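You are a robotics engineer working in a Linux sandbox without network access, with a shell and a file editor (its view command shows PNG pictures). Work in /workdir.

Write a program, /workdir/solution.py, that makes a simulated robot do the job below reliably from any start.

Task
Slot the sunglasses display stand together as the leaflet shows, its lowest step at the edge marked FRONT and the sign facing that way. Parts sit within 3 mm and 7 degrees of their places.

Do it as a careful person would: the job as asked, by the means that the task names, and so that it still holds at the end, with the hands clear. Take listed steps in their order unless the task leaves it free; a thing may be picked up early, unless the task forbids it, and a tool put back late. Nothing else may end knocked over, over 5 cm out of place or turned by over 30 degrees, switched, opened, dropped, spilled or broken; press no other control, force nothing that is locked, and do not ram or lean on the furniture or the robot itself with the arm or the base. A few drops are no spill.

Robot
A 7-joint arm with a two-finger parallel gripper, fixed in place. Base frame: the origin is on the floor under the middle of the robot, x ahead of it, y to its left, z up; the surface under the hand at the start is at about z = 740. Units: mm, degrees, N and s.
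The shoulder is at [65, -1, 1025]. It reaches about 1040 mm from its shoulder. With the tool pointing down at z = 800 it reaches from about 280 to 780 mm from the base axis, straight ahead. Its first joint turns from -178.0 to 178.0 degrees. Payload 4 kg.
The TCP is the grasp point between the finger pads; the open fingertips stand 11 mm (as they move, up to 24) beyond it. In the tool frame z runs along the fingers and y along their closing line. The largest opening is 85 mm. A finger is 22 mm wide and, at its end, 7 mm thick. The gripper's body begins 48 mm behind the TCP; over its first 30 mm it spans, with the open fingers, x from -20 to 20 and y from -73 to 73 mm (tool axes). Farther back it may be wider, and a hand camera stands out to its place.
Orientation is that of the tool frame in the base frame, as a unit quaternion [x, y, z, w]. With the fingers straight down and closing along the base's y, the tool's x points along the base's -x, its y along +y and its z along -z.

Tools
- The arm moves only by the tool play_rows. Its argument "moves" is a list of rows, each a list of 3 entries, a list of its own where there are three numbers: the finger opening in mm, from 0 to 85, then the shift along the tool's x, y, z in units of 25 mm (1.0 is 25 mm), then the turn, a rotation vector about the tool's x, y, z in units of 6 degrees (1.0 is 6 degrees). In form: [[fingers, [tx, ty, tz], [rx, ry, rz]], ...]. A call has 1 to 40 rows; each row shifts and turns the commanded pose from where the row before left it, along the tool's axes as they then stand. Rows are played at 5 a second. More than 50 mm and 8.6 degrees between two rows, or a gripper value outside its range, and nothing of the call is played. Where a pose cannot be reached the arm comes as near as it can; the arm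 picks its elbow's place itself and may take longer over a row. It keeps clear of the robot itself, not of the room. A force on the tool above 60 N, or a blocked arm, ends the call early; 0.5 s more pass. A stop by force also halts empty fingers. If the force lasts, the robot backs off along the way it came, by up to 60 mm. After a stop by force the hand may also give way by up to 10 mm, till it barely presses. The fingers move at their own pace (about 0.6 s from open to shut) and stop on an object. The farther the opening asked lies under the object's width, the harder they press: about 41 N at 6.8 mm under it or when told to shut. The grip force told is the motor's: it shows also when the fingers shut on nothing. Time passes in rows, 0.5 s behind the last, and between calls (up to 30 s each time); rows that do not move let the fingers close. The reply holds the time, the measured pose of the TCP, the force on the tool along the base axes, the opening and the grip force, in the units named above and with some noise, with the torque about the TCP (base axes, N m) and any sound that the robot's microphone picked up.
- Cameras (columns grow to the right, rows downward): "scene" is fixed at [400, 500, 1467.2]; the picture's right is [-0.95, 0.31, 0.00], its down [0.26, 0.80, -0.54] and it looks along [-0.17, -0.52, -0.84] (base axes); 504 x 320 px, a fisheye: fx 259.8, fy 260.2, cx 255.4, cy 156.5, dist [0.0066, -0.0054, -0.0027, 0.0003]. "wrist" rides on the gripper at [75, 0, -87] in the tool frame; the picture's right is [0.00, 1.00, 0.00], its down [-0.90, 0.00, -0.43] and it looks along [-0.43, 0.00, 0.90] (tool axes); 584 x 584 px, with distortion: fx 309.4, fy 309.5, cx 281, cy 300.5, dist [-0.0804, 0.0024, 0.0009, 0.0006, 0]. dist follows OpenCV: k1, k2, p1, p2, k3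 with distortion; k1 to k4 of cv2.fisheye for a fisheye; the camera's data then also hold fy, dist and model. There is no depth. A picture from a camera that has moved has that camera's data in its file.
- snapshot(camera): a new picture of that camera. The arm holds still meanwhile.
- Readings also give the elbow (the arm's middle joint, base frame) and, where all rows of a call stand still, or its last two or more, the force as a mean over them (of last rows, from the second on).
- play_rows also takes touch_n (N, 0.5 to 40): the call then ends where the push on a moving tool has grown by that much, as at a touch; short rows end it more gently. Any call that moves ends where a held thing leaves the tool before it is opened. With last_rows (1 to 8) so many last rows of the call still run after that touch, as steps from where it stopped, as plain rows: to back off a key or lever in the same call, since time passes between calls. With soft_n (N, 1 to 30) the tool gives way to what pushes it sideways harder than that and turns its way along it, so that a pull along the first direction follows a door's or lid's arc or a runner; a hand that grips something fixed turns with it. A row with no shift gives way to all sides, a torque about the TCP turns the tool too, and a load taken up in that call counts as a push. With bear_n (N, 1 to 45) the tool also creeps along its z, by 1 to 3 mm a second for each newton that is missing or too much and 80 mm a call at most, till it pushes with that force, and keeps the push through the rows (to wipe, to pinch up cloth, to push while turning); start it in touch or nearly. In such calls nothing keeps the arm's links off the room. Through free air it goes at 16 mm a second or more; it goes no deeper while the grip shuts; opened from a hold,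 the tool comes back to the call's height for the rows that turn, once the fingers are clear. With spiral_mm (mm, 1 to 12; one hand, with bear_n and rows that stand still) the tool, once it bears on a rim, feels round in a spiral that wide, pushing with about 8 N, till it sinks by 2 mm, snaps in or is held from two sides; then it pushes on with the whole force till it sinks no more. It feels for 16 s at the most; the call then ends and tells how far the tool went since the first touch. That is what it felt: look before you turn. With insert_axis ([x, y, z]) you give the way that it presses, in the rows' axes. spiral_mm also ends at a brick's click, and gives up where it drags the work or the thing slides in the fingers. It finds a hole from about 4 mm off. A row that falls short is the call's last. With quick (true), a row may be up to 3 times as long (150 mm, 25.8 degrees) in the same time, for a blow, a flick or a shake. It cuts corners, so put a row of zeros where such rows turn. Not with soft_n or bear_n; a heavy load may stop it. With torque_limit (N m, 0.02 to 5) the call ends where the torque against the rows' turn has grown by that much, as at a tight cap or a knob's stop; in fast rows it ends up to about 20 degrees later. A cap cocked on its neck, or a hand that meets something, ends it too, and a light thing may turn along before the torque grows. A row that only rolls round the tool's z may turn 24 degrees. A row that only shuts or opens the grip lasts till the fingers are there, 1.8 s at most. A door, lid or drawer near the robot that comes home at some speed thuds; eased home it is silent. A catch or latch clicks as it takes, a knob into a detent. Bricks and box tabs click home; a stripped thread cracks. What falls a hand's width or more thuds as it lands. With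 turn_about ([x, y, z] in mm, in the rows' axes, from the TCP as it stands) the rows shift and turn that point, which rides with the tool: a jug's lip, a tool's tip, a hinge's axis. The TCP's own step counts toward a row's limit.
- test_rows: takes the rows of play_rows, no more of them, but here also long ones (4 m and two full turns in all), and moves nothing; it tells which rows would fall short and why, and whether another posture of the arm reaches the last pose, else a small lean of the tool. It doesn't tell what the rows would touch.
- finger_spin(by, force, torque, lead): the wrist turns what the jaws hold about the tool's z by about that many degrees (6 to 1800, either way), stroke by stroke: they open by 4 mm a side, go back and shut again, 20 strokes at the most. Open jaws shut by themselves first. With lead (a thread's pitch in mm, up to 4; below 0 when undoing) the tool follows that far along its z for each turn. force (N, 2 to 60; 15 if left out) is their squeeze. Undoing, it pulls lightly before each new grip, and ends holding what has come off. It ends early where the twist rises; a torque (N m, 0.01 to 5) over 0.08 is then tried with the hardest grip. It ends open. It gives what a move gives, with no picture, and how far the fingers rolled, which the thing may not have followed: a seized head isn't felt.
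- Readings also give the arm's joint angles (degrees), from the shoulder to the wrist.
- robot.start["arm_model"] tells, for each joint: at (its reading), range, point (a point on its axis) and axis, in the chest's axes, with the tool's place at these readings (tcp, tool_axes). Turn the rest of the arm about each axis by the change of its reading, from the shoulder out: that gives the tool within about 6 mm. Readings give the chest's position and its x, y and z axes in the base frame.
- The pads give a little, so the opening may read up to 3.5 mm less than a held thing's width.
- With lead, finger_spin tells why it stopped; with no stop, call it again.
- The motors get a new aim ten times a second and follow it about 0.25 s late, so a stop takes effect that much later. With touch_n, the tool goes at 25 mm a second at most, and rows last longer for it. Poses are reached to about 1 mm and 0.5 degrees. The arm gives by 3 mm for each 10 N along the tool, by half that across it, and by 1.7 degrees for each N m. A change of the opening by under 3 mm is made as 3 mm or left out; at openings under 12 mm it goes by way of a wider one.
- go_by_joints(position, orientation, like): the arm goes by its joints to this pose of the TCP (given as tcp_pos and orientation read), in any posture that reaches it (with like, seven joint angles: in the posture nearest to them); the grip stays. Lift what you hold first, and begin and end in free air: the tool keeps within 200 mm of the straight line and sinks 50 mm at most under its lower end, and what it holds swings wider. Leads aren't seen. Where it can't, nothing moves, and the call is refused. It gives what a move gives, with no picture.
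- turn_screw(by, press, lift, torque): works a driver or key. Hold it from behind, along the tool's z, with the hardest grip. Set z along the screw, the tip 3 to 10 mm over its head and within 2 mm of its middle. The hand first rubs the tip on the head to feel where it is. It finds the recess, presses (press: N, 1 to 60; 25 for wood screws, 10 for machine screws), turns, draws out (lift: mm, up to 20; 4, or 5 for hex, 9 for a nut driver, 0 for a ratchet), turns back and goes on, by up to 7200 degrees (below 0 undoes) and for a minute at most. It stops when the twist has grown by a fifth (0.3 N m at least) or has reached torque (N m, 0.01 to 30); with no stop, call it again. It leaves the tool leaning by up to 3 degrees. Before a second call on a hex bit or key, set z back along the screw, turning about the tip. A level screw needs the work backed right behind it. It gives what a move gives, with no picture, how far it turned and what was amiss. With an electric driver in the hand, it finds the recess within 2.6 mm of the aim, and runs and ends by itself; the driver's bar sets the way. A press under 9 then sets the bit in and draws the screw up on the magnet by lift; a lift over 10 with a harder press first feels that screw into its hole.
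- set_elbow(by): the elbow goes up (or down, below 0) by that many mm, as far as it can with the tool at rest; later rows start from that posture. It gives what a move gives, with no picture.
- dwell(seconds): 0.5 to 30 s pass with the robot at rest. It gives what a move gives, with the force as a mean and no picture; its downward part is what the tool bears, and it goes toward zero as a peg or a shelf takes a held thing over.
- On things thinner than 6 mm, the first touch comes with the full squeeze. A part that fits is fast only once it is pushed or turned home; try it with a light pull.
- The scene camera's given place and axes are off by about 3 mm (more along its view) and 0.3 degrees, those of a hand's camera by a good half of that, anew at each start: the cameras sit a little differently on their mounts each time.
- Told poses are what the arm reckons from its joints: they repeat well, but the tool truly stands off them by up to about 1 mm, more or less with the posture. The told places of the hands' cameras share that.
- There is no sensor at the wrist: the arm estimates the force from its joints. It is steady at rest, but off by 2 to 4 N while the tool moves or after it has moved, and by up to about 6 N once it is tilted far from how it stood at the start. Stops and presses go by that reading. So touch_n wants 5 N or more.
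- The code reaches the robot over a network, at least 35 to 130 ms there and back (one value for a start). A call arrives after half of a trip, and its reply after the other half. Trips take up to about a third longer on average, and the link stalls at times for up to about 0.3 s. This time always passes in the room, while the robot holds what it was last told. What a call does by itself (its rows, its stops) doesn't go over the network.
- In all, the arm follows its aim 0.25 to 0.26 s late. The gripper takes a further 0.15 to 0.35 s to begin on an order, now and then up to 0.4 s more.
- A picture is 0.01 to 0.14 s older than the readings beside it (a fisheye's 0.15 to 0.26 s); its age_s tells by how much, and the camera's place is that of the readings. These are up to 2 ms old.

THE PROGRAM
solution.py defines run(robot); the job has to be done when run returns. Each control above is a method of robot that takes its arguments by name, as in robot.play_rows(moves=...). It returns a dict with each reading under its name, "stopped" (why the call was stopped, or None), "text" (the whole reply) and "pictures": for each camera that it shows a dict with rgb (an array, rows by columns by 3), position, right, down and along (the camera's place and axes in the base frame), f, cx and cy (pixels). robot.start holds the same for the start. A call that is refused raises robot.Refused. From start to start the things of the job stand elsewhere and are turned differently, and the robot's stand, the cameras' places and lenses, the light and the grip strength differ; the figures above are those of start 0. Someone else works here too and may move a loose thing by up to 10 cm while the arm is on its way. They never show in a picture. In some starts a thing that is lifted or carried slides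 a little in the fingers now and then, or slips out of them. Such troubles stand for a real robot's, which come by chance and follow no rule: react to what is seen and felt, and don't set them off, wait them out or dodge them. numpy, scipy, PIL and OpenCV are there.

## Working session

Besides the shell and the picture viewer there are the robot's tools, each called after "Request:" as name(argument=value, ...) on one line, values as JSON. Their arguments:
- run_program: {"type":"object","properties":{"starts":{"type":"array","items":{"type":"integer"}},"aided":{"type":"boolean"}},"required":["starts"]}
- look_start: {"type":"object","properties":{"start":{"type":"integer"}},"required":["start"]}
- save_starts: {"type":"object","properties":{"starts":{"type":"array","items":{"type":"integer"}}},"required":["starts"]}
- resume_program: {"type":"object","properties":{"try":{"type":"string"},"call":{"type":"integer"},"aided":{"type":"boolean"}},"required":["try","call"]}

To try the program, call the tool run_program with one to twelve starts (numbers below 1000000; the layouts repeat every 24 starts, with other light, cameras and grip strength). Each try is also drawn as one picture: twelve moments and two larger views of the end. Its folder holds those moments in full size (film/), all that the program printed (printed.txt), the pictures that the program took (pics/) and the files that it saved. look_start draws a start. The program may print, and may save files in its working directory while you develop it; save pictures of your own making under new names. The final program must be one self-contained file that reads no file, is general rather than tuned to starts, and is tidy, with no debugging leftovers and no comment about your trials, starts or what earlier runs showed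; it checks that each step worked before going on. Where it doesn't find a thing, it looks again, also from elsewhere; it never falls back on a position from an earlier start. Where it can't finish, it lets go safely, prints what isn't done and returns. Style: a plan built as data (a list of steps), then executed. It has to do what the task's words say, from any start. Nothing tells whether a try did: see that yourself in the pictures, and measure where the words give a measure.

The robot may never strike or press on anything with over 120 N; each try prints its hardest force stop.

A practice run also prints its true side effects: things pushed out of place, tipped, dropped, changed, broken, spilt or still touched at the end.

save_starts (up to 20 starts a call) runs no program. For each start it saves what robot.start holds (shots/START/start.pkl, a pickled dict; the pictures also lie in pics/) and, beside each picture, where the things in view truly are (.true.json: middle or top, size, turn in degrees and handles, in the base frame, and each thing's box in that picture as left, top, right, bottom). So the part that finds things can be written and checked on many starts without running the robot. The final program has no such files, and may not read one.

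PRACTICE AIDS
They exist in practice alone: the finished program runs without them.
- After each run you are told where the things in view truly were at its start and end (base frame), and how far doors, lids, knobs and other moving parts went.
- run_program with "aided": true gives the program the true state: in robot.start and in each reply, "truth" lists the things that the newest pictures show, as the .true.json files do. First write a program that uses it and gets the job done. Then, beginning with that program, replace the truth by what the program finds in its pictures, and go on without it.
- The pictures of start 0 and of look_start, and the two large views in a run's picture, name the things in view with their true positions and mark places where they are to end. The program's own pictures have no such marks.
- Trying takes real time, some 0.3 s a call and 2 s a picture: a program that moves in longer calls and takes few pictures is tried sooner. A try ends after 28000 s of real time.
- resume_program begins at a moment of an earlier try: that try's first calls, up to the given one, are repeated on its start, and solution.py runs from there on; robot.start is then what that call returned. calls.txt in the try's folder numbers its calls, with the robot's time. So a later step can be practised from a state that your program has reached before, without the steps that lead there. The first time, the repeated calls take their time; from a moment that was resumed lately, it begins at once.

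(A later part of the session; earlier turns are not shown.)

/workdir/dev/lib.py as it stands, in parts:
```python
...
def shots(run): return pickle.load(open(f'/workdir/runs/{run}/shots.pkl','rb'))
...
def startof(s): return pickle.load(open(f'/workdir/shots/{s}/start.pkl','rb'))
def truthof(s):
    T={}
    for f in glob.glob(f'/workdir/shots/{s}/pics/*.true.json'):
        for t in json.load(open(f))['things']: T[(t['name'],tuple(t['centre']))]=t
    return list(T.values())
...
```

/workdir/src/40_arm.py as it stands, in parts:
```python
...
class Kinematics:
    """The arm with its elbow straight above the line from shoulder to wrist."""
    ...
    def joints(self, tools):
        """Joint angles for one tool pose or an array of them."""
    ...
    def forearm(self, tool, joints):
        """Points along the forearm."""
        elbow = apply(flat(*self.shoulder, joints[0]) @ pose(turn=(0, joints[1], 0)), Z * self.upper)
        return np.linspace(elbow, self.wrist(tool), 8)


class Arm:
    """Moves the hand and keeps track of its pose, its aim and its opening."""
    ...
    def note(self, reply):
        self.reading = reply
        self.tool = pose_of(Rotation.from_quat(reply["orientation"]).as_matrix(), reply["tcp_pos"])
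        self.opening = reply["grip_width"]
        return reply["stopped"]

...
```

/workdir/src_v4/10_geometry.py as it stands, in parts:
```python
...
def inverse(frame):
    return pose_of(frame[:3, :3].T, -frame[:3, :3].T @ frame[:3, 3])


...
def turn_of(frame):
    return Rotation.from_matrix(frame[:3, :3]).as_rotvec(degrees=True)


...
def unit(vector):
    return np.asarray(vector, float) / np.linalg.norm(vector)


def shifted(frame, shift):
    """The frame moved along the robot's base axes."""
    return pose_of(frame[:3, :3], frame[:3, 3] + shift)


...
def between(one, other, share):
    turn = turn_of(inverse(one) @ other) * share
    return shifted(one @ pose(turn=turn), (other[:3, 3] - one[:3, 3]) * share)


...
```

```bash
cd /workdir; cat src/70_job.py; cat dev/debug.py; cat dev/ed.py; cat dev/lg.sh lg.sh 2>/dev/null
```

```text
# ---------------------------------------------------------------- building

MOVES_PER_STEP = 24
TROUBLES_PER_STEP = 14
# Where a part is tried, one after the other: along its length and across it.
STAND_NUDGES = ((0, 0), (0, 0), (0.9, 0.6), (-0.9, -0.6), (0.9, -0.6), (-0.9, 0.6))
HOLDER_NUDGES = [(0, across) for across in (0, 0.9, -0.9, 1.8, -1.8, 2.7, -2.7)]


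class Builder:
    """Carries out the steps of a plan."""

    def __init__(self, robot):
        self.arm = Arm(robot)
        self.scene = Scene(self.arm.model)
        self.planner = Planner(self.scene)
        self.eyes = Surveyor(self.arm, self.scene)
        self.failures = (Trouble, robot.Refused)

    def undone(self, plan):
        return [step for step in plan if step.name not in self.scene.built]

    def carry_out(self, plan):
        """Works on the first step that is not done, until a look at the whole stand finds none."""
        moves, troubles, surveyed = collections.Counter(), collections.Counter(), False
        while self.undone(plan) or not surveyed:
            step = (self.undone(plan) or plan[-1:])[0]
            if moves[step.name] == MOVES_PER_STEP or troubles[step.name] == TROUBLES_PER_STEP:
                return
            try:
                if surveyed:
                    moves[step.name] += 1
                    self.advance(step)
                    surveyed = bool(self.undone(plan))
                else:
                    self.free_hand()
                    self.eyes.survey()
                    surveyed = True
            except self.failures as trouble:
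                print(f"{step.name}: {trouble}")
                troubles[step.name] += 1
                surveyed = False

    def advance(self, step):
        """Moves the step's part once: into the stand, or to where it can be grasped better."""
        scene = self.scene
        if scene.missing(step.kind) > 0:
            raise Trouble(f"a {step.kind.name} is not in sight")
        parts = sorted((part for part in scene.loose if part.kind is step.kind),
                       key=lambda part: (part.upright, np.linalg.norm(part.middle - scene.base.middle)))
        for part in self.planner.blockers(step) or parts:
            self.study(part)
            if part.kind is step.kind and scene.is_home(step, part.place):
                return self.accept(part, step)
            if transfer := self.planner.transfer(part, step):
                return self.carry(part, *transfer)
        raise Trouble(f"there is no way to take the {step.kind.name}")

    def carry(self, part, grasp, lift, spot):
        """Takes a part to a spot; hand poses that lead to trouble are shunned from then on."""
        tools = [part.place @ grasp.hand]
        try:
            if self.take(part, grasp, lift, spot.rough):
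                tools.append(spot.place @ grasp.hand)
                self.put(part, spot)
        except self.failures:
            self.planner.shunned += tools
            raise
        if spot.rough:
            self.planner.shunned += tools

    def study(self, part):
        """Looks closely at a part and at its neighbours, as far as they are only roughly known."""
        for other in [other for other in self.scene.loose if not other.measured]:
            if other is part or clearance(other.shape, other.place, [(part.shape, part.place)], 40) < 35:
                self.eyes.inspect(other)

    def accept(self, part, step):
        """Counts a part to the stand once a picture shows it in its place."""
        self.scene.loose.remove(part)
        part.step, self.scene.built[step.name] = step, part
        if not self.eyes.confirm(part, [self.arm.look()]):
            del self.scene.built[step.name]
            self.scene.loose.append(part)
            raise Trouble(f"the {part.kind.name} does not sit in its place")
        self.planner.shunned.clear()

    # ---- taking a part

    def take(self, part, grasp, lift, roughly):
        """Grips and lifts the part, unless the last look shows that the grasp has to be replanned."""
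        arm, scene, planned = self.arm, self.scene, part.place
        arm.grip(grasp.opening)
        self.eyes.travel(planned @ grasp.hand @ pose(-APPROACH * Z))
        view = arm.look()
        in_holder = part.upright and part.shape is not REST
        doubt = (3, 2.5, 0.1, 1, 0.1, 1) if in_holder else (0.8, 0.8, 0.15, 0.2, 0.2, 0.8)
        match = self.eyes.measure([part], [view], doubt, least=0.55)
        part.measured = match.good and match.score > 0.8
        self.eyes.watch_rests(view)
        if (part not in scene.loose or not part.measured or gap(planned, part.place)[0] > 8
                or self.planner.station_room(part, part.place, grasp, lift) < 0.5):
            return False
        tool = part.place @ grasp.hand
        arm.move(tool @ pose(-46 * Z))
        arm.feel(tool, 4.5)
        if gap(arm.tool, tool)[0] > 2.5:
            raise Trouble(f"the fingers met something on the way to the {part.kind.name}")
        if grasp.grazes:
            self.graze(grasp)
        arm.grip(0)
        scene.loose.remove(part)
        part.grasp, part.hold, scene.load = grasp, inverse(arm.tool) @ part.place, part
        if roughly:
            part.grasp = grasp._replace(width=max(round(arm.opening), 2 * HALF))
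        else:
            part.hold[1, 3] -= (part.hold @ grasp.hand)[1, 3]
        self.expect_load()
        self.lift(part, lift)
        self.expect_load()
        return True

    def lift(self, part, shift):
        """Lifts a gripped part; a plate on end is eased out, so that it does not jam in its holder."""
        arm, start = self.arm, self.arm.aim
        if part.on_end:
            arm.play([start @ pose(aside * Y) for aside in (2, 2, -2, -2, 1.2, -1.2, 0)])
        for share in (0.25, 0.5, 0.75, 1) if part.on_end else (1,):
            if arm.feel(shifted(start, share * shift), 6, 12):
                arm.glide(start, 4)
                self.release(part)
                raise Trouble(f"the {part.kind.name} is caught on something")

    def graze(self, grasp):
        """Feels for the ground, and sets the fingers so that they close just above it."""
        arm, growth = self.arm, fingertip(grasp.width) - fingertip(grasp.opening)
        arm.feel(shifted(arm.aim @ pose(growth * Z), -5 * Z), 1.5)
        arm.settle(shifted(arm.tool @ pose(-growth * Z), 0.7 * Z))

    def expect_load(self):
        part = self.scene.load
        if not self.arm.holds(part.grasp.width):
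            raise Trouble(f"the {part.kind.name} is not in the fingers")

    def release(self, part):
        self.arm.grip(part.grasp.opening)
        self.arm.rest(1.0)
        part.place, part.measured, self.scene.load = self.arm.tool @ part.hold, False, None
        self.scene.loose.append(part)
        self.arm.move(self.arm.aim @ pose(-APPROACH * Z), 12)

    # ---- putting a part in or down

    def measure_hold(self, part, view):
        """Finds how the part sits in the fingers, between which it may have slid or turned."""
        hiders, pivot, outcomes = self.eyes.hiders(view, part), view.tool @ pose(10 * Z), []
        for slide, turn, start in ((0.15, 0.6, 0), (1.2, 2, 0), (5, 6, 0), (5, 6, 15), (5, 6, -15)):
            place = pivot @ pose(turn=start * Y) @ inverse(pivot) @ view.tool @ part.hold
            move, match = fit([(view, part.shape, place, hiders)], (slide, 0.25, slide, 0.5, turn, 0.4), pivot)
            score = match.share + 0.3 * match.worst - 0.04 * min(len(outcomes), 3)
            outcomes.append((score, inverse(view.tool) @ move @ place))
            if score > 1.12 or len(outcomes) == 3 and max(score for score, _ in outcomes) > 0.9:
                break
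        score, hold = max(outcomes, key=lambda outcome: outcome[0])
        if score < 0.6:
            raise Trouble(f"the {part.kind.name} does not show in the fingers")
        part.hold = hold

    def measure_spot(self, spot, view):
        """Corrects the places of the things that make up a spot, as this view shows them."""
        carriers = [thing for thing, _ in spot.ties]
        if spot.step:
            if not self.eyes.measure(self.scene.stand, [view], (1.5, 1.5, 0, 0, 0, 0.5), least=0.5).good:
                raise Trouble("the stand is not where it was")
        elif spot.entry:
            match = self.eyes.measure(carriers, [view], (0.7, 0.7, 0, 0, 0, 0.15), least=0.5)
            if match.points > 40 and not match.good:
                raise Trouble("the holder is not where it was")
        for part in [thing for thing in carriers if thing.step]:
            self.eyes.measure([part], [view], (0.4, 0.4, 0, 0, 0, 0), search=False)

    def aim_at(self, part, spot):
        """Holds the part just over its spot, as the camera shows both."""
        for _ in range(4):
            self.eyes.travel(shifted(spot.place, spot.rise) @ inverse(part.hold))
            self.expect_load()
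            view = self.arm.look()
            self.measure_hold(part, view)
            self.measure_spot(spot, view)
            distance, angle = gap(view.tool @ part.hold, shifted(spot.place, spot.rise))
            if distance < 3.5 and angle < 2:
                return
        raise Trouble(f"the {part.kind.name} does not come to rest over its place")

    def lower(self, home, spot):
        """Feels the held part down, with a light push wherever it stops; tells whether it went in.

        The height is judged loosely, since a picture tells least how deep the part sits in the fingers.
        """
        arm, lowest = self.arm, home[2, 3] - 12
        for _ in range(5):
            if not arm.feel(shifted(arm.aim, (lowest - arm.aim[2, 3]) * Z)):
                return False
            stop = arm.tool[2, 3]
            arm.glide(shifted(arm.aim, -4 * Z), 1.5)
            sunk = stop - arm.tool[2, 3]
            arm.glide(shifted(arm.aim, (arm.tool[2, 3] - 0.7 - arm.aim[2, 3]) * Z), 3)
            if sunk < 1.2 or arm.tool[2, 3] < lowest:
                break
        return lowest < arm.tool[2, 3] < home[2, 3] + min(spot.entry / 2 or 6, 6)

    def let_down(self, part):
        """Lets go of the part on whatever is below it."""
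        arm = self.arm
        arm.feel(shifted(arm.aim, (TABLE_Z - arm.aim[2, 3]) * Z), 4)
        arm.glide(shifted(arm.aim, Z), 3)
        self.release(part)

    def put(self, part, spot):
        arm = self.arm
        if spot.rough:
            self.eyes.travel(shifted(spot.place, spot.rise) @ inverse(part.hold))
            return self.let_down(part)
        for nudge in STAND_NUDGES if spot.step else HOLDER_NUDGES:
            self.aim_at(part, spot)
            home = spot.place @ pose((*nudge, 0)) @ inverse(part.hold)
            arm.move(shifted(home, (spot.entry + 4) * Z), 6)
            if self.lower(home, spot):
                self.release(part)
                part.place = spot.place
                if spot.step:
                    self.accept(part, spot.step)
                return
            self.expect_load()
            arm.move(shifted(arm.aim, (home[2, 3] - arm.aim[2, 3]) * Z + spot.rise), 5)
        raise Trouble(f"the {part.kind.name} does not go into its place")

    # ---- getting out of trouble

    def free_hand(self):
        """Puts away whatever the hand holds, and gets it clear of the things around it."""
        arm, scene = self.arm, self.scene
        if scene.load and not arm.holds(scene.load.grasp.width):
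            arm.grip(min(max(arm.opening + 10, scene.load.grasp.opening), 85))
            scene.load = None
        if part := scene.load:
            spot = self.planner.refuge(part, arm.tool, part.setbacks > 0)
            part.setbacks += 1
            if spot is None or part.setbacks > 3:
                self.let_down(part)
            else:
                self.put(part, spot)
        elif scene.table_frame is not None and scene.room(arm.aim, arm.opening, WAY_ROOM) < WAY_ROOM:
            arm.glide(arm.aim @ pose(-40 * Z), 8, touch_n=2 * TOUCH)
        arm.grip(LOOKING_OPENING)

    def withdraw(self):
        """Lets go of anything still held, on whatever is below it if need be, and takes the hand up."""
        arm, scene = self.arm, self.scene
        with contextlib.suppress(*self.failures):
            self.free_hand()
        with contextlib.suppress(*self.failures):
            if scene.load:
                self.let_down(scene.load)
            if arm.tool[2, 3] < TABLE_Z + 250:
                self.eyes.look_at(scene.base.middle, 440)


def run(robot):
    builder = Builder(robot)
    builder.carry_out(PLAN)
    builder.withdraw()
    undone = [step.name for step in builder.undone(PLAN)]
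    print("Not done: " + ", ".join(undone) if undone else "The stand is built.")


# ================= development wrapper (not part of the final program)
import pickle, sys, time, traceback
np.set_printoptions(precision=2,suppress=True,linewidth=200)
_LOG=[]; _SHOTS=[]; _B=[None]
_NAMES={id(v):k for k,v in list(globals().items()) if isinstance(v,Shape)}
def _who(d=2,n=3):
    out=[]; f=sys._getframe(d)
    while f and len(out)<n:
        if not f.f_code.co_name.startswith(('_','<')): out.append(f.f_code.co_name)
        f=f.f_back
    return '<'.join(out)
def _log(*a): _LOG.append(f"{_B[0].arm.reading['clock'] if _B[0] else 0:6.1f} "+' '.join(str(x) for x in a))
def _wrap(cls,name,after,before=None):
    old=getattr(cls,name)
    def _new(self,*a,**k):
        if before: before(self,*a,**k)
        t=time.process_time(); r=old(self,*a,**k); t=time.process_time()-t
        after(self,r,*a,**k)
        if t>3: _log('  slow',name,round(t,1))
        return r
    setattr(cls,name,_new)
def _a_look(self,v):
    sc=_B[0].scene; v.index=len(_SHOTS)
    th=[(_NAMES[id(t.shape)],t.place,t.kind.name if t.kind else '',t in sc.loose) for t in [*sc.fixtures.values(),*sc.loose,*sc.built.values()]]
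    _SHOTS.append(dict(tag=_who(),rgb=v.rgb.astype('u1'),camera=v.camera,tool=v.tool,opening=v.opening,things=th,load=(_NAMES[id(sc.load.shape)],sc.load.hold) if sc.load else None,truth=_T[0],extent=sc.table_extent))
    _log(f'look#{v.index}',_who())
_T=[None]
_wrap(Arm,'look',_a_look)
def _a_play(self,r,poses,**o):
    rd=self.reading
    if r or o or _who(2,4).count('lower') or rd.get('sound') or 'sound' in rd['text']:
        _log('  play',_who(2,3),len(poses),(r or '')[:70],'z %.1f'%self.tool[2,3],'aim %.1f'%poses[-1][2,3],'F',rd['force'],'w',self.opening,rd['finger_force'],[l for l in rd['text'].split('\n') if 'sound' in l or 'heard' in l])
_wrap(Arm,'play',_a_play)
_wrap(Arm,'grip',lambda s,r,o:_log('  grip',o,'->',s.opening,s.reading['finger_force']))
def _a_move(s,r,*a,**k):
    if abs(s.reading['joint angles'][2])>45: _log('  q3',s.reading['joint angles'],_who())
_wrap(Arm,'move',_a_move)
_wrap(Arm,'follow',lambda s,r,p:_log('  went',len(p),s.tool[:3,3].round(),'q',np.round(s.reading['joint angles']),'w',s.opening))
_wrap(Surveyor,'measure',lambda s,m,things,views,*a,**k:_who(2,1) not in ('settle_rest','plate_places') and _log('  fit',_who(2,1),_NAMES[id(things[0].shape)],len(things),m.values,round(m.points),round(m.share,2),round(m.worst,2),'ok' if m.good else 'BAD'))
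_wrap(Surveyor,'calibrate',lambda s,r:_log('  calib',s.arm.correction[:3,3],turn_of(s.arm.correction),s.scene.base.place[:3,3],round(yaw_of(s.scene.base.place[:,0]),1)))
_wrap(Surveyor,'survey',lambda s,r:_log('  survey',[(n,t.place[:2,3].round().tolist(),round(yaw_of(t.place[:,0]))) for n,t in s.scene.fixtures.items()][2:],[(t.kind.name,t.middle.round().tolist()) for t in s.scene.loose],s.scene.table_extent.round().ravel()))
_wrap(Surveyor,'settle_rest',lambda s,r,rest,v,b:_log('  settle',rest.kind.name,r,rest.middle.round(1),'up',rest.place[2,:3]))
_wrap(Surveyor,'settle_plate',lambda s,r,rest,b,m:_log('  settle',rest.kind.name,r,rest.middle.round(1),'up',rest.place[2,:3]))
_wrap(Surveyor,'plate_places',lambda s,r,p,v,g:_log('  plate_places',p.kind.name,len(v),[round(float(x),2) for x,_ in r[:3]],*((apply(r[0][1],p.shape.middle).round(1),r[0][1][2,:3]) if r else ())))
_wrap(Surveyor,'shows_home',lambda s,r,p,v:r or _log('  NOT shown home',p.step.name,len(v)))
_wrap(Surveyor,'unwind',lambda s,r:_log('UNWOUND',np.round(s.arm.reading['joint angles'])),lambda s:_log('unwinding',np.round(s.arm.reading['joint angles'])))
_wrap(Builder,'graze',lambda s,r,g:_log('  grazed z %.1f'%s.arm.tool[2,3],s.arm.reading['force']))
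_wrap(Scene,'path',lambda *a,**k:None)
def _a_tr(s,r,part,step):
    if not r: return _log('no transfer',step.name)
    g,lift,spot=r
    _log('transfer',step.name,'lean',np.round(leans_of(part.place@g.hand)),'>',np.round(leans_of(spot.place@g.hand)),'w',g.width,g.opening,'tcp in part',g.hand[:3,3].round(),'lift',lift.round(),'to','ROUGH' if spot.rough else 'stand' if spot.step else 'holder' if spot.entry else 'table',spot.place[:3,3].round(),'up',spot.place[2,:3].round(1))
_wrap(Planner,'transfer',_a_tr)
_wrap(Builder,'take',lambda s,r,*a:_log('  took',r))
_H=[None]
def _a_hold(s,r,part,v):
    e=part.hold@inverse(_H[0]); c=pose(10*Z); e=inverse(c)@e@c; _log('  hold',e[:3,3],turn_of(e))
_wrap(Builder,'measure_hold',_a_hold,lambda s,part,v:_H.__setitem__(0,part.hold))
_fit=fit
def fit(*a,**k):
    r=_fit(*a,**k)
    if 'measure_hold' in _who(1,2): _log('  fit hold',r[1].values,round(r[1].points),round(r[1].share,2),round(r[1].worst,2))
    return r
_wrap(Builder,'lower',lambda s,r,home,spot:_log('  lower',r,'above home %.1f'%(s.arm.tool[2,3]-home[2,3])))
_wrap(Builder,'accept',lambda s,r,part,step:_log('DONE',step.name))
_wrap(Builder,'__init__',lambda s,r,robot:_B.__setitem__(0,s))
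if 'PLAN_upto' in globals():
    _co=Builder.carry_out; Builder.carry_out=lambda s,plan:_co(s,plan[:PLAN_upto])
_follow=Arm.follow
def _dropping(self,path):
    b=_B[0]; k=len(b.scene.built)
    if b.scene.load and k in _DROPS and gap(self.aim,path[-1])[0]>40:
        _DROPS.remove(k); r=np.random.default_rng(int(abs(self.tool[0,3]*1000))%100000+k)
        pts=[self.aim]+path; L=np.cumsum([0]+[gap(a,c)[0] for a,c in zip(pts,pts[1:])]); u=r.uniform(0.05,0.95)*L[-1]; i=np.searchsorted(L,u)
        at=between(pts[i-1],pts[i],(u-L[i-1])/(L[i]-L[i-1])); tilt=r.normal(0,1,3)*(4,4,0)
        at=shifted(at,6*Z)@pose(turn=tilt); _follow(self,path[:i-1]+[at]); self.order=min(b.scene.load.grasp.width+14,85)
        d=unit(pts[i][:3,3]-pts[i-1][:3,3]+1e-3)*(1,1,0)
        self.play([shifted(at,d*s) for s in (0,0,6,14,20)])
        self.grip(0); _log('DROPPED at',self.tool[:3,3].round(),'%.2f'%(u/L[-1])); raise Trouble('dropped for practice')
    return _follow(self,path)
Arm.follow=_dropping
_ti=Trouble.__init__
def _tinit(self,*a): _ti(self,*a); _log('TROUBLE',_who(2,4),*a)
Trouble.__init__=_tinit
_run=run
def run(robot):
    snap=robot.snapshot
    def _snap(**k):
        r=snap(**k); _T[0]=r.get('truth'); return r
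    robot.snapshot=_snap
    try: _run(robot)
    except BaseException: _log('CRASH',traceback.format_exc()); raise
    finally:
        _log('END',len(_B[0].scene.built))
        open('log.txt','w').write('\n'.join(_LOG)+'\n'); pickle.dump(_SHOTS,open('shots.pkl','wb'))
def sub(f,a,b,n=1):
    f=f if '/' in f else [x for x in __import__('glob').glob('/workdir/src/'+f+'*')][0]
    s=open(f).read(); assert a in s,(f,a[:60]); open(f,'w').write(s.replace(a,b,n))
def cut(f,a,b,new):
    f=f if '/' in f else [x for x in __import__('glob').glob('/workdir/src/'+f+'*')][0]
    s=open(f).read(); i=s.index(a); j=s.index(b,i) if b else len(s); open(f,'w').write(s[:i]+new+s[j:])
lg () 
{ 
    awk -v a=$2 -v b=$3 '$1>=a && $1<=b' ../runs/$1/log.txt | grep -v "fit rated" | sed 's/  */ /g' | cut -c1-${4:-170}
}
```

```bash
cd /workdir/dev; cat lib.py | head -80; ls ../runs | tail -30; ls ../runs/026* | head -20; grep -il "near the robot" ../runs/*/printed.txt
```

```text
import glob,pickle,json,sys,time
exec('\n\n'.join(open(f).read() for f in sorted(glob.glob('/workdir/src/*.py'))))
def shots(run): return pickle.load(open(f'/workdir/runs/{run}/shots.pkl','rb'))
def draw(view,items,scale=3,crop=None,gamma=0.75):
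    im=(255*(view.rgb[...,::-1]/255.)**gamma).astype('u1')
    im=cv2.resize(im,None,fx=scale,fy=scale,interpolation=cv2.INTER_CUBIC)
    allp=[]
    for it in items:
        shape,place=it[:2]; others=it[2] if len(it)>2 else []
        P=apply(place,shape.points); seen=view.unhidden(P,[(shape,place,-.15)]+others)
        for u in view.project(P[seen]):
            allp.append(u); cv2.circle(im,tuple(np.rint(((u+.5)*scale-.5)*16).astype(int)),16,(255,0,255),-1,cv2.LINE_AA,4)
    if crop=='auto' and allp:
        a=np.array(allp); crop=(*np.maximum(a.min(0)-15,0),*(a.max(0)+15))
    if crop is not None and crop!='auto':
        c=(np.array(crop)*scale).astype(int); im=im[c[1]:c[3],c[0]:c[2]]
    return im
def tile(ims,cols,path='/workdir/dev/a.png'):
    H=max(i.shape[0] for i in ims);W=max(i.shape[1] for i in ims)
    ims=[np.pad(i,((0,H-i.shape[0]),(0,W-i.shape[1]),(0,0))) for i in ims]
    while len(ims)%cols: ims.append(ims[0]*0)
    cv2.imwrite(path,np.vstack([np.hstack(ims[k:k+cols]) for k in range(0,len(ims),cols)]))
np.set_printoptions(precision=2,suppress=True,linewidth=170)
def views(run,idx=None):
    out=[]
    for s in shots(run):
        if 'wrist' in s['pictures']:
            v=View(s['pictures']['wrist']); v.tool=v.told@inverse(MOUNT); v.opening=s.get('grip',85.2); out.append(v)
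    return out if idx is None else [out[i] for i in idx]
def handof(v,m=3): return (hand_shape(round(v.opening)),v.camera@inverse(MOUNT),m)
def fitpart(shape,place,vs,doubt,others=[],search=True):
    c=pose(shape.middle)
    f=lambda x: place@c@pose(x[:3],x[3:6])@inverse(c)
    m=align([(v,shape,[handof(v)]+others) for v in vs],lambda x:[inverse(v.camera)@f(x) for v in vs],doubt,search)
    return f(m.values),m
def calib(vs,place):
    f=lambda x: place@pose(x[:3],(0,0,x[3]))
    def model(x): return [inverse(v.told@pose(x[4:7],x[7:10])@pose(x[10+6*i:13+6*i],x[13+6*i:16+6*i]))@f(x) for i,v in enumerate(vs)]
    m=align([(v,BASE,[handof(v)]) for v in vs],lambda x:model(np.r_[x,np.zeros(6*len(vs))]),[3,3,1,1,2,2,2,.2,.2,.2])
    x0=np.r_[m.values,np.zeros(6*len(vs))]
    m=align([(v,BASE,[handof(v)]) for v in vs],lambda x:model(x0+x),[3,3,1,1,2,2,2,.2,.2,.2]+[.2,.2,.2,.02,.02,.02]*len(vs),False)
    x=x0+m.values
    return f(x),x,m
def calibrated(run,idx,B):
    vs=views(run); P,x,m=calib([vs[i] for i in idx],B)
    for v in vs: v.camera=v.told@pose(x[4:7],x[7:10])
    return vs,P
def edge_report(shape,items,normal=Y,minn=6):
    acc={}
    for v,place,others in items:
        t=Trace(v,shape,place,[handof(v)]+others,5)
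        if not len(t.points): continue
        miss,w=t.nearest(np.zeros(len(t.points)))
        idx=[np.flatnonzero((shape.points==p).all(1))[0] for p in t.points]
        for i,k in enumerate(idx):
            p,tg=shape.points[k],shape.tangents[k]
            n=np.cross(normal,tg)
            if np.linalg.norm(n)<.9 or abs(miss[i])>3 or w[i]<.4: continue
            if np.abs(n).max()<.999: continue
            ax=np.abs(n).argmax(); n=np.eye(3)[ax]
            g=(v.project(apply(place,p+.1*n))-t.pixels[i])@t.normals[i]/.1
            if abs(g)>.6: acc.setdefault(('xyz'[ax],round(p[ax],1)),[]).append(miss[i]/g)
    print('; '.join(f'{k[0]}={k[1]}: {k[1]+np.median(d):.2f} ({len(d)},{np.std(d):.1f})' for k,d in sorted(acc.items()) if len(d)>=minn))
_P0=pickle.load(open('/workdir/shots/0/start.pkl','rb'))['pictures']['wrist']
def tagged(run):
    out=[]
    for s in shots(run):
        v=View(dict(_P0,rgb=s['rgb']),s['tool'],s['opening']); v.camera=s['camera']; v.tag=s['tag']; v.extra=s; out.append(v)
    return out
def startof(s): return pickle.load(open(f'/workdir/shots/{s}/start.pkl','rb'))
def truthof(s):
    T={}
    for f in glob.glob(f'/workdir/shots/{s}/pics/*.true.json'):
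        for t in json.load(open(f))['things']: T[(t['name'],tuple(t['centre']))]=t
    return list(T.values())
def startview(s):
    st=startof(s); return View(st['pictures']['wrist'],pose_of(Rotation.from_quat(st['orientation']).as_matrix(),st['tcp_pos']),85.)
def truth_scene(s,upto=0):
    st=startof(s); sc=Scene(Kinematics(st)); T=truthof(s)
    b=[t for t in T if t['name']=='display base']
016_start0
016_start21
016_start5
016_start7
017_start0
018_start0
019_start7
020_start0
020_start7
021_start1
021_start10
021_start11
021_start13
021_start3
021_start4
021_start6
021_start9
022_start4
023_start4
026_start1
026_start102
026_start11
026_start111
026_start117
026_start138
026_start17
026_start4
027_start11
028_start138
029_start11
../runs/026_start1:
calls.txt
film
film.png
log.txt
pics
printed.txt
shots.pkl
solution.py

../runs/026_start102:
calls.txt
film
film.png
log.txt
pics
printed.txt
shots.pkl
solution.py

../runs/026_start138/printed.txt
../runs/028_start138/printed.txt
```

```bash
cd /workdir/dev; cat plantest.py; cat sum.py; head -c 1500 ../runs/026*138*/calls.txt 2>/dev/null; ls ../runs/*138*
```

```text
from lib import *
from multiprocessing import Pool
def one(s):
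    sc=truth_scene(s)
    if not sc: return f'{s} -'
    line=f'{s}:'; tool=hand_pose(sc.base.place[:3,3]+(0,0,250),sc.model.bearing(sc.base.place[:3,3]))
    for step in PLAN:
        l,tool=simulate(sc,step,min([p for p in sc.loose if p.kind is step.kind],key=lambda p:np.linalg.norm(p.middle-sc.base.middle)),tool); line+=l+' |'
    return line
for l in Pool(2).map(one,[int(a) for a in sys.argv[1:]] or range(24)): print(l)
import sys,glob,re,pickle
for d in sorted(glob.glob('/workdir/runs/'+sys.argv[1]+'*')):
    try: L=open(d+'/log.txt').read().split('\n')
    except Exception: print(d,'no log'); continue
    low=[l.split()[-1] for l in L if ' lower ' in l and 'above' in l]
    print(d.split('/')[-1],' '.join(L[-2].split()),'looks',sum('look#' in l for l in L),'takes',sum(' took ' in l for l in L),'lower',' '.join(low))
    prev=None;n=0
    for l in L:
        if any(k in l for k in ('TROUBLE','CRASH','DROPPED','took False','Error')+tuple(sys.argv[2:])) and 'for practice' not in l:
            t=re.sub(r'\s+',' ',l).replace('<carry_out','').replace('<run','').replace('; the commanded pose is now the measured one','')
            if t.split()[1:]!=prev and n<(40 if sys.argv[2:] else 12): print('   ',t[:170]); n+=1
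            prev=t.split()[1:]
1 1.6 s play_rows
2 2.8 s play_rows
3 7.2 s go_by_joints
4 7.3 s snapshot
5 10.3 s play_rows
6 10.4 s snapshot
7 12.8 s play_rows
8 14.6 s play_rows
9 14.7 s snapshot
10 17.5 s play_rows
11 17.6 s snapshot
12 22.9 s play_rows
13 24.9 s play_rows
14 25.0 s snapshot
15 26.6 s play_rows
16 28.9 s play_rows
17 30.5 s play_rows
18 30.6 s snapshot
19 32.2 s play_rows
20 33.8 s play_rows
21 35.4 s play_rows
22 35.5 s snapshot
23 39.6 s play_rows
24 40.6 s play_rows
25 41.9 s set_elbow
26 43.5 s play_rows
27 45.0 s play_rows
28 46.6 s play_rows
29 47.9 s set_elbow
30 48.0 s snapshot
31 49.0 s play_rows
32 51.7 s play_rows
33 52.9 s play_rows
34 54.8 s play_rows
35 55.9 s play_rows
36 57.5 s play_rows
37 59.0 s play_rows
38 60.4 s set_elbow
39 61.9 s play_rows
40 63.2 s play_rows
41 63.3 s snapshot
42 64.4 s play_rows
43 65.9 s play_rows
44 67.1 s play_rows
45 67.8 s play_rows
46 70.1 s play_rows
47 71.3 s play_rows
48 72.3 s play_rows
49 73.5 s play_rows
50 75.0 s dwell
51 76.8 s play_rows
52 76.9 s snapshot
53 78.1 s play_rows
54 79.7 s play_rows
55 81.4 s play_rows
56 83.1 s play_rows
57 83.2 s snapshot
58 84.1 s play_rows
59 87.0 s play_rows
60 88.2 s play_rows
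61 90.1 s play_rows
62 93.0 s play_rows
63 95.0 s play_rows
64 95.7 s play_rows
65 95.8 s snapshot
66 97.3 s play_rows
67 99.2 s play_rows
68 100.4 s play_rows
69 101.2 s play_rows
70 104.3 s play_rows
71 105.5 s play_rows
72 106.5 s play_rows
73 107.7 s play_rows
74 109.3 s dwell
75 110.8 s play_rows
76 112.0 s play_rows
7../runs/026_start138:
calls.txt
film
film.png
log.txt
pics
printed.txt
shots.pkl
solution.py

../runs/028_start138:
calls.txt
film
film.png
printed.txt
solution.py
```

```bash
cd /workdir/dev; cat ../runs/026_start138/printed.txt; cat ../runs/028_start138/printed.txt | cut -c1-400 | head -30; cat > t.py <<'Q'
from lib import *
import re
# camera places over starts, and how near the arm came to it at looks
for s in list(range(24)):
    st=startof(s); T=truthof(s); b=[t for t in T if t['name']=='display base']
    print(s,np.round(st['pictures']['scene']['position']),np.round(Kinematics(st).shoulder),b[0]['centre'] if b else None, b[0].get('turn') if b else None)
K=Kinematics(startof(0)); print(K.upper,K.fore,K.hand)
for d in sorted(glob.glob('../runs/02[16]_*')):
    s=int(d.split('start')[1]); 
    try: st=startof(s); S=pickle.load(open(d+'/shots.pkl','rb'))
    except Exception as e: continue
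    K=Kinematics(st); c=np.array(st['pictures']['scene']['position']); r=[]
    for x in S:
        t=x['tool']; f=K.forearm(t,K.joints(t)); h=np.linspace(f[-1],t[:3,3],8)
        r.append((min(np.linalg.norm(np.vstack([f,h])-c,axis=1)),np.linalg.norm(f[-1]-c)))
    print(d[8:],c.round(),np.round(sorted(r)[:4]).tolist())
Q
python3 t.py
```

```text
right side: a move was stopped in row 8: the arm was blocked (arm near the robot's body); the commanded pose is now the measured one
The stand is built.
clock: 93.0
tcp_pos: [169.6, 618.6, 1070.0]
orientation: [0.879, 0.422, 0.199, -0.097]
force: [0.2, -0.3, -0.7]
ft_torque: [0.07, 0.01, -0.2]
grip_width: 24.8
finger_force: 26.1
joint angles: [96.5, 29.1, 16.9, 69.6, 5.7, 60.4, -33.9]
elbow: [41.8, 204.9, 1392.0]
joints allow a turn about the tool's z of: [10.0, -230.0]
chest position: [0.3, -0.3, 1024.8]
chest axes: [[1.0, 0.0, 0.0], [0.0, 1.0, 0.0002], [0.0, -0.0002, 1.0]]
stops so far: 1
stopped in row 8: the arm was blocked (arm near the robot's body); the commanded pose is now the measured one
0 [ 400.  500. 1467.] [  60.   -0. 1025.] [335.0, 484.0, 749.0] None
1 [ 220.  500. 1467.] [  60.    0. 1025.] [441.0, 448.0, 749.0] None
2 [ 400.  650. 1307.] [  60.    0. 1025.] [335.0, 484.0, 749.0] None
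3 [ 220.  500. 1467.] [  60.    0. 1025.] [371.0, 519.0, 749.0] None
4 [ 220.  650. 1307.] [  60.    0. 1025.] [335.0, 413.0, 749.0] None
5 [  50.  500. 1307.] [  60.   -0. 1025.] [477.0, 413.0, 749.0] None
6 [ 400.  500. 1307.] [  60.   -0. 1025.] [406.0, 413.0, 749.0] None
7 [  50.  650. 1307.] [  60.    0. 1025.] [406.0, 342.0, 749.0] None
8 [  50.  650. 1467.] [  60.   -0. 1025.] [477.0, 413.0, 749.0] None
9 [  50.  500. 1307.] [  60.    0. 1025.] None None
10 [  50.  650. 1467.] [  60.   -0. 1025.] [406.0, 484.0, 749.0] None
11 [ 220.  650. 1307.] [  60.   -0. 1025.] [406.0, 413.0, 749.0] None
12 [ 220.  650. 1307.] [  60.    0. 1025.] [335.0, 484.0, 749.0] None
13 [ 220.  650. 1467.] [  60.   -0. 1025.] None None
14 [ 220.  650. 1307.] [  60.    0. 1025.] [441.0, 448.0, 749.0] None
15 [  50.  650. 1307.] [  60.    0. 1025.] [335.0, 484.0, 749.0] None
16 [ 400.  650. 1307.] [  60.    0. 1025.] [406.0, 413.0, 749.0] None
17 [ 400.  650. 1307.] [  60.   -0. 1025.] None None
18 [ 220.  650. 1307.] [  60.    0. 1025.] None None
19 [ 220.  650. 1307.] [  60.   -0. 1025.] [371.0, 448.0, 749.0] None
20 [ 400.  650. 1467.] [  60.    0. 1025.] None None
21 [ 400.  650. 1307.] [  60.    0. 1025.] [579.0, 105.0, 749.0] None
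22 [  50.  650. 1307.] [  60.   -0. 1025.] [529.0, 55.0, 749.0] None
23 [ 400.  500. 1467.] [  60.    0. 1025.] [441.0, 448.0, 749.0] None
420.83200923884107 314.453382872565 309.5008077533886
021_start1 [ 220.  500. 1467.] [[98.0, 98.0], [99.0, 99.0], [99.0, 99.0], [115.0, 115.0]]
021_start10 [  50.  650. 1467.] [[174.0, 174.0], [175.0, 175.0], [175.0, 175.0], [223.0, 223.0]]
021_start11 [ 220.  650. 1307.] [[38.0, 38.0], [126.0, 159.0], [126.0, 159.0], [127.0, 159.0]]
021_start13 [ 220.  650. 1467.] [[211.0, 211.0], [211.0, 211.0], [211.0, 211.0], [249.0, 249.0]]
021_start3 [ 220.  500. 1467.] [[112.0, 126.0], [154.0, 163.0], [155.0, 163.0], [155.0, 163.0]]
021_start4 [ 220.  650. 1307.] [[55.0, 55.0], [113.0, 113.0], [113.0, 114.0], [113.0, 115.0]]
021_start6 [ 400.  500. 1307.] [[62.0, 62.0], [66.0, 66.0], [76.0, 76.0], [94.0, 94.0]]
021_start9 [  50.  500. 1307.] [[56.0, 67.0], [102.0, 110.0], [111.0, 124.0], [112.0, 126.0]]
026_start1 [ 220.  500. 1467.] [[103.0, 103.0], [123.0, 127.0], [197.0, 197.0], [201.0, 231.0]]
026_start102 [ 220.  500. 1467.] [[102.0, 102.0], [108.0, 108.0], [113.0, 113.0], [115.0, 115.0]]
026_start11 [ 220.  650. 1307.] [[37.0, 37.0], [41.0, 73.0], [57.0, 84.0], [126.0, 126.0]]
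026_start111 [ 220.  500. 1467.] [[133.0, 133.0], [159.0, 166.0], [162.0, 167.0], [196.0, 224.0]]
026_start117 [ 220.  650. 1307.] [[204.0, 204.0], [299.0, 299.0], [316.0, 316.0], [330.0, 342.0]]
026_start138 [  50.  650. 1307.] [[46.0, 46.0], [47.0, 95.0], [54.0, 99.0], [67.0, 67.0]]
026_start17 [ 400.  650. 1307.] [[399.0, 441.0]]
026_start4 [ 220.  650. 1307.] [[55.0, 55.0], [100.0, 128.0], [121.0, 121.0], [131.0, 131.0]]
```

```bash
cd /workdir/dev; ls ../runs/028_start138/film ../runs/026_start138/film; cat ../runs/028_start138/solution.py | tail -30; . lg.sh; lg 026_start138 83 110 200; python3 - <<'Q'
from lib import *
for r in ('026_start138','026_start11'):
    st=startof(int(r.split('start')[1])); K=Kinematics(st); c=np.array(st['pictures']['scene']['position']); print(c)
    for i,x in enumerate(shots(r)):
        t=x['tool']; f=K.forearm(t,K.joints(t)); h=np.linspace(f[-1],t[:3,3],8)
        d=min(np.linalg.norm(np.vstack([f,h])-c,axis=1))
        if d<130: print(i,x['tag'],round(d),'wrist',f[-1].round(),'tcp',t[:3,3].round(),K.joints(t).round())
Q
```

```text
../runs/026_start138/film:
00_0s.png
01_29s.png
02_63s.png
03_88s.png
04_113s.png
05_159s.png
06_203s.png
07_285s.png
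08_352s.png
09_435s.png
10_598s.png
11_644s.png

../runs/028_start138/film:
00_0s.png
01_7s.png
02_23s.png
03_29s.png
04_35s.png
05_47s.png
06_52s.png
07_63s.png
08_70s.png
09_77s.png
10_88s.png
11_93s.png
        return bool(stopped)

    def holds(self, width):
        return abs(self.opening - width) < 3.5 and self.reading["finger_force"] > 8

    def grip(self, opening):
        self.order = opening
        self.play([self.aim])

    def rest(self, seconds):
        self.note(self.robot.dwell(seconds=seconds))

    def swing(self, goal):
        """Goes by the joints, into the posture with the elbow up."""
        self.note(self.robot.go_by_joints(
            position=goal[:3, 3].tolist(), like=self.model.joints(goal).tolist(),
            orientation=Rotation.from_matrix(goal[:3, :3]).as_quat().tolist()))
        self.aim = goal if gap(goal, self.tool)[0] < 3 else self.tool

    def look(self):
        view = View(self.robot.snapshot(camera="wrist")["pictures"]["wrist"], self.tool, self.opening)
        view.camera = view.told @ self.correction
        return view
MODEL= {'at': [83.58, 17.87, -0.14, 86.3, 0.0, 75.93, 96.22], 'range': [[-175.0, 175.0], [-126.0, 126.0], [-175.0, 175.0], [2.0, 145.0], [-175.0, 175.0], [-117.0, 117.0], [-175.0, 175.0]], 'point': [[60.0, 0.0, -128.4], [65.3, -0.6, 0.0], [78.9, 62.8, 200.2], [79.8, 127.7, 400.5], [95.5, 329.3, 349.4], [106.6, 431.4, 323.5], [106.2, 431.1, 156.1]], 'axis': [[0.0, 0.0, 1.0], [-0.9937, 0.1118, 0.0], [-0.0343, -0.305, -0.9518], [-0.994, 0.1095, 0.0008], [-0.1059, -0.9638, 0.2448], [-0.994, 0.1095, 0.0008], [0.001, 0.0017, 1.0]], 'slides': [False, False, False, False, False, False, False], 'tcp': [106.1, 430.9, 14.0], 'tool_axes': [[-1.0, 0.0011, 0.001], [0.001, 1.0, -0.0017], [-0.001, -0.0017, -1.0]]}
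np.set_printoptions(precision=1,suppress=True,linewidth=200)
def truth(robot,*names):
    T=robot.snapshot(camera='wrist')['truth']; T=T['things'] if isinstance(T,dict) else T
    return [(t['name'][:12],t['centre'],t['yaw'],t.get('tilt')) for t in T if any(n in t['name'] for n in names)]
def run(robot):
    print(robot.start['text'])
 83.1 went 1 [160. 733. 968.] q [ 96. 50. 22. 49. -3. 61. -33.] w 40.0
 83.1 look#10 take<carry<advance
 83.1 fit take SIDE 1 [-0.61 0.34 0.01 0.37 0.03 0.34] 289 0.85 0.46 ok
 87.0 play glide<feel<take 11 z 913.0 aim 913.8 F [0.7, 2.4, 2.3] w 40.0 0.1 []
 88.2 grip 0 -> 24.8 26.9
 90.1 play glide<feel<lift 6 z 945.2 aim 945.8 F [1.0, 0.5, -2.0] w 24.8 26.7 []
 90.1 took True
 93.0 play glide<move<follow 9 stopped in row 8: the arm was blocked (arm near the robot's body); the z 1070.1 aim 1115.8 F [0.2, -0.3, -0.7] w 24.8 26.7 []
 93.0 TROUBLE move<follow<travel<aim_at a move was stopped in row 8: the arm was blocked (arm near the robot's body); the commanded pose is now the measured one
 95.7 went 1 [126. 690. 946.] q [ 99. 44. 16. 65. 5. 52. -41.] w 24.8
 95.7 look#11 aim_at<put<free_hand
 95.7 fit hold [ 0.05 0.26 -0.01 0.16 -0.32 -0.14] 259 0.86 0.69
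 95.7 fit hold [ 0.39 0.27 -0.41 0.13 -0.36 -0.18] 257 0.87 0.74
 95.7 fit hold [ 0.48 0.27 -0.51 0.1 -0.37 -0.19] 257 0.88 0.78
 95.7 hold [ 0.05 0.26 -0.01] [ 0.16 -0.32 -0.14]
 95.7 fit measure_spot SIDE_BOARD 1 [-0.42 -0.1 0. 0. 0. 0.04] 211 0.84 0.79 ok
 99.2 play glide<feel<lower 19 stopped in row 6: the force on the tool changed by as much as was aske z 934.5 aim 901.2 F [-1.7, 1.0, 1.1] w 24.8 26.7 []
 100.4 play glide<lower<put 3 z 930.7 aim 930.5 F [-1.9, 2.8, 2.0] w 24.8 27.1 []
 101.2 play glide<lower<put 1 z 930.6 aim 930.0 F [-1.9, 2.7, 2.1] w 24.8 26.9 []
 104.3 play glide<feel<lower 15 stopped in row 13: the force on the tool changed by as much as was ask z 913.2 aim 901.2 F [1.3, 1.1, 0.6] w 24.8 27.1 []
 105.5 play glide<lower<put 3 z 913.0 aim 909.3 F [2.1, -0.7, 6.3] w 24.8 26.7 []
 106.5 play glide<lower<put 2 z 913.0 aim 912.3 F [2.3, 0.6, 2.3] w 24.8 26.5 []
 106.5 lower True above home -0.2
 107.7 grip 40 -> 40.0 0.0
[  50.   650.  1307.2]
1 look_at<survey<carry_out 47 wrist [  59.  588. 1378.] tcp [  56.  654. 1076.] [90. 41. -0. 43. -1. 84.  4.]
7 take<carry<advance 101 wrist [  27.  571. 1249.] tcp [110. 671. 968.] [ 93.  40.  -0.  68.  21.  55. -52.]
10 take<carry<advance 67 wrist [  79.  632. 1249.] tcp [160. 733. 968.] [ 88.  50.   0.  49.  16.  62. -43.]
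11 aim_at<put<free_hand 101 wrist [  44.  589. 1227.] tcp [126. 690. 946.] [ 92.  44.  -0.  65.  20.  53. -50.]
12 look_at<survey<carry_out 93 wrist [  62.  535. 1364.] tcp [  56.  627. 1069.] [90. 32.  0. 62. -1. 69.  4.]
15 take<carry<advance 46 wrist [  84.  643. 1278.] tcp [118. 683. 973.] [ 88.  52.   0.  40.   6.  81. -38.]
54 look_at<looks<inspect_plate 114 wrist [ -62.  667. 1273.] tcp [-64. 660. 964.] [100.  61.  -0.  22.  -1.  99. -26.]
55 take<carry<advance 125 wrist [  51.  642. 1180.] tcp [ 27. 664. 872.] [91. 54. -0. 53. -5. 69. 52.]
59 look_at<survey<carry_out 54 wrist [  56.  579. 1375.] tcp [  54.  650. 1074.] [90. 39. -0. 47. -0. 81.  3.]
[ 220.   650.  1307.2]
7 take<carry<advance 37 wrist [ 243.  633. 1283.] tcp [242. 632. 974.] [ 74.  55.   0.  32.  -0.  93. 132.]
82 look_at<survey<carry_out 57 wrist [ 178.  597. 1357.] tcp [ 181.  698. 1064.] [79. 45.  0. 39. -3. 77. 10.]
99 look_at<looks<inspect_plate 126 wrist [ 122.  623. 1233.] tcp [130. 627. 923.] [ 84.  49.   0.  53.   1.  77. -49.]
109 look_at<survey<carry_out 41 wrist [ 189.  614. 1364.] tcp [ 186.  707. 1068.] [78. 50.  0. 28. -4. 85. 13.]
```

```bash
cd /workdir/dev; cat exp.sh; cat > e.py <<'Q'
def run(robot):
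    arm=Arm.__new__(Arm); arm.robot=robot; arm.order=0; arm.note(robot.start); arm.aim=arm.tool
    def rows(goal,n):
        ps=[between(arm.aim,goal,k/n) for k in range(n+1)]
        st=[inverse(a)@b for a,b in zip(ps,ps[1:])]
        return [[0.0,(s[:3,3]/25).tolist(),(turn_of(s)/6).tolist()] for s in st]
    for name,d in (('+z',Z),('-z',-Z),('+x',X),('-x',-X),('+y',Y),('-y',-Y),('along',unit((55,-70,125)))):
        r=robot.test_rows(moves=rows(shifted(arm.aim,100*d),10))
        print(name,r['text'][:420].replace('\n',' | '))
    r=robot.play_rows(moves=rows(shifted(arm.aim,60*unit((55,-70,125))),3)); print(r['text'][:330].replace('\n',' | '),r['stopped'])
Q
./exp.sh e.py || ./exp.sh dev/e.py; . lg.sh; grep -n "did not get" ../runs/026_start11/log.txt | head -3; grep -n "UNWOUND\|unwinding" ../runs/026_start11/log.txt | head; tail -32 ../runs/026_start11/log.txt | cut -c1-170
```

```text
#!/bin/bash
# exp.sh <body file>: geometry + arm + an experiment's run()
cd /workdir
cat src/00_head.py src/10_geometry.py src/20_kit.py src/30_vision.py > solution.py; sed 's/start\["arm_model"\]/MODEL/' src/40_arm.py >> solution.py
python3 -c "import pickle; print('MODEL=',pickle.load(open('shots/0/start.pkl','rb'))['arm_model'])" >> solution.py
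cat >> solution.py <<'R'
np.set_printoptions(precision=1,suppress=True,linewidth=200)
def truth(robot,*names):
    T=robot.snapshot(camera='wrist')['truth']; T=T['things'] if isinstance(T,dict) else T
    return [(t['name'][:12],t['centre'],t['yaw'],t.get('tilt')) for t in T if any(n in t['name'] for n in names)]
R
cat $1 >> solution.py
300: 387.4 TROUBLE move<follow<travel<aim_at the hand did not get to its place
306: 418.1 TROUBLE move<release<let_down<free_hand the hand did not get to its place
1198:1203.5 TROUBLE move<follow<travel<look_at the hand did not get to its place
301: 387.4 unwinding [-48.  49. -52. 120. -94.  -4. -28.]
302: 394.6 unwinding [ -72.   13. -152.  111. -143.  -53.  -54.]
303: 396.4 unwinding [ -72.   13. -152.  111. -143.  -53.  -53.]
309: 421.1 unwinding [ -52.    1. -134.  144. -101.  -26. -112.]
310: 437.2 UNWOUND [57. 12. -4. 75.  1. 93. -1.]
1195.8   fit shows_home SIGN 1 [-0.36 -0.37  1.28 -0.85 -0.17  0.02] 200 0.92 0.89 ok
1195.8   NOT shown home sign 1
1201.1   went 1 [ 294.  451. 1006.] q [ 100.   15.   22.  118.   64.   31. -101.] w 18.0
1201.1 look#116 look_at<looks<confirm
1201.1   fit shows_home BASE 10 [ 0.82 -0.55  0.    0.    0.    0.07] 1292 0.83 0.8 ok
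1201.1   fit shows_home SIGN 1 [ 0.6   0.82 -1.21  1.19  0.48  0.32] 227 0.68 0.47 ok
1201.1   NOT shown home sign 1
1203.5 TROUBLE move<follow<travel<look_at the hand did not get to its place
1204.7   grip 30 -> 30.1 0.2
1206.3 TROUBLE move<follow<travel<look_at the hand did not get to its place
1207.1   grip 30 -> 30.1 0.0
1208.7 TROUBLE move<follow<travel<look_at the hand did not get to its place
1209.5   grip 30 -> 30.1 0.1
1211.1 TROUBLE move<follow<travel<look_at the hand did not get to its place
1211.9   grip 30 -> 30.1 0.0
1213.5 TROUBLE move<follow<travel<look_at the hand did not get to its place
1214.3   grip 30 -> 30.1 0.1
1215.9 TROUBLE move<follow<travel<look_at the hand did not get to its place
1216.7   grip 30 -> 30.1 0.0
1218.3 TROUBLE move<follow<travel<look_at the hand did not get to its place
1219.1   grip 30 -> 30.1 0.0
1220.7 TROUBLE move<follow<travel<look_at the hand did not get to its place
1221.5   grip 30 -> 30.1 0.0
1223.1 TROUBLE move<follow<travel<look_at the hand did not get to its place
1223.8   grip 30 -> 30.1 0.1
1225.5 TROUBLE move<follow<travel<look_at the hand did not get to its place
1226.2   grip 30 -> 30.1 0.0
1227.8 TROUBLE move<follow<travel<look_at the hand did not get to its place
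1228.6   grip 30 -> 30.1 0.0
1230.2 TROUBLE move<follow<travel<look_at the hand did not get to its place
1231.0   grip 30 -> 30.1 0.0
1231.0 END 9cat: e.py: No such file or directory
```

Request:
resume_program(try="026_start138", call=62, aided=true)

```text
start 138: the program ran to its end; ended at 95 s after 8 calls; force stops 0; side effects: display side is still touched; picture: runs/030_start138/film.png
truly, at the start (base frame, mm): stepped side middle [76.0, 732.0, 838.0], turned -129.0 degrees; stepped side middle [127.0, 794.0, 838.0], turned -129.0 degrees; cross rail middle [546.0, 245.0, 767.0], turned -55.0 degrees; red nose rest middle [497.0, 178.0, 772.0], turned 73.0 degrees; cross rail middle [594.0, 278.0, 767.0], turned -55.0 degrees; yellow nose rest middle [426.0, 196.0, 750.0], turned 131.0 degrees; cross rail middle [641.0, 312.0, 767.0], turned -55.0 degrees; blue nose rest middle [517.0, 219.0, 772.0], turned -69.0 degrees; header sign middle [23.0, 666.0, 785.0], turned -39.0 degrees; left display stand parts board middle [73.0, 728.0, 757.0], turned -39.0 degrees; display base middle [300.0, 519.0, 749.0], turned -45.0 degrees
truly, at the end (base frame, mm): stepped side middle [250.0, 568.0, 832.0], turned -45.0 degrees; stepped side middle [142.0, 634.0, 1040.0], turned -129.0 degrees; cross rail middle [546.0, 245.0, 767.0], turned -55.0 degrees; red nose rest middle [497.0, 178.0, 772.0], turned 73.0 degrees; cross rail middle [594.0, 278.0, 767.0], turned -55.0 degrees; yellow nose rest middle [426.0, 196.0, 750.0], turned 131.0 degrees; cross rail middle [641.0, 312.0, 767.0], turned -55.0 degrees; blue nose rest middle [517.0, 219.0, 772.0], turned -69.0 degrees; header sign middle [23.0, 666.0, 785.0], turned -39.0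 degrees; display base middle [300.0, 519.0, 749.0], turned -45.0 degrees; left display stand parts board middle [73.0, 728.0, 757.0], turned -39.0 degrees; display stand leaflet middle [460.0, 807.0, 873.0], turned -30.0 degrees
+z every row is in reach
-z every row is in reach
+x every row is in reach
-x every row is in reach
+y every row is in reach
-y every row is in reach
along every row is in reach
clock: 94.9 | tcp_pos: [191.3, 591.7, 1115.7] | orientation: [0.88, 0.422, 0.197, -0.095] | force: [-0.4, 0.7, -1.1] | ft_torque: [-0.17, -0.17, -0.25] | grip_width: 24.8 | finger_force: 26.5 | joint angles: [94.0, 24.9, 16.5, 67.7, 5.6, 66.0, -30.3] | elbow: [53.0, 179.0, 1406.0] | joints allow a turn about the tool's z of: [20.0, -220.0] | chest  None
```

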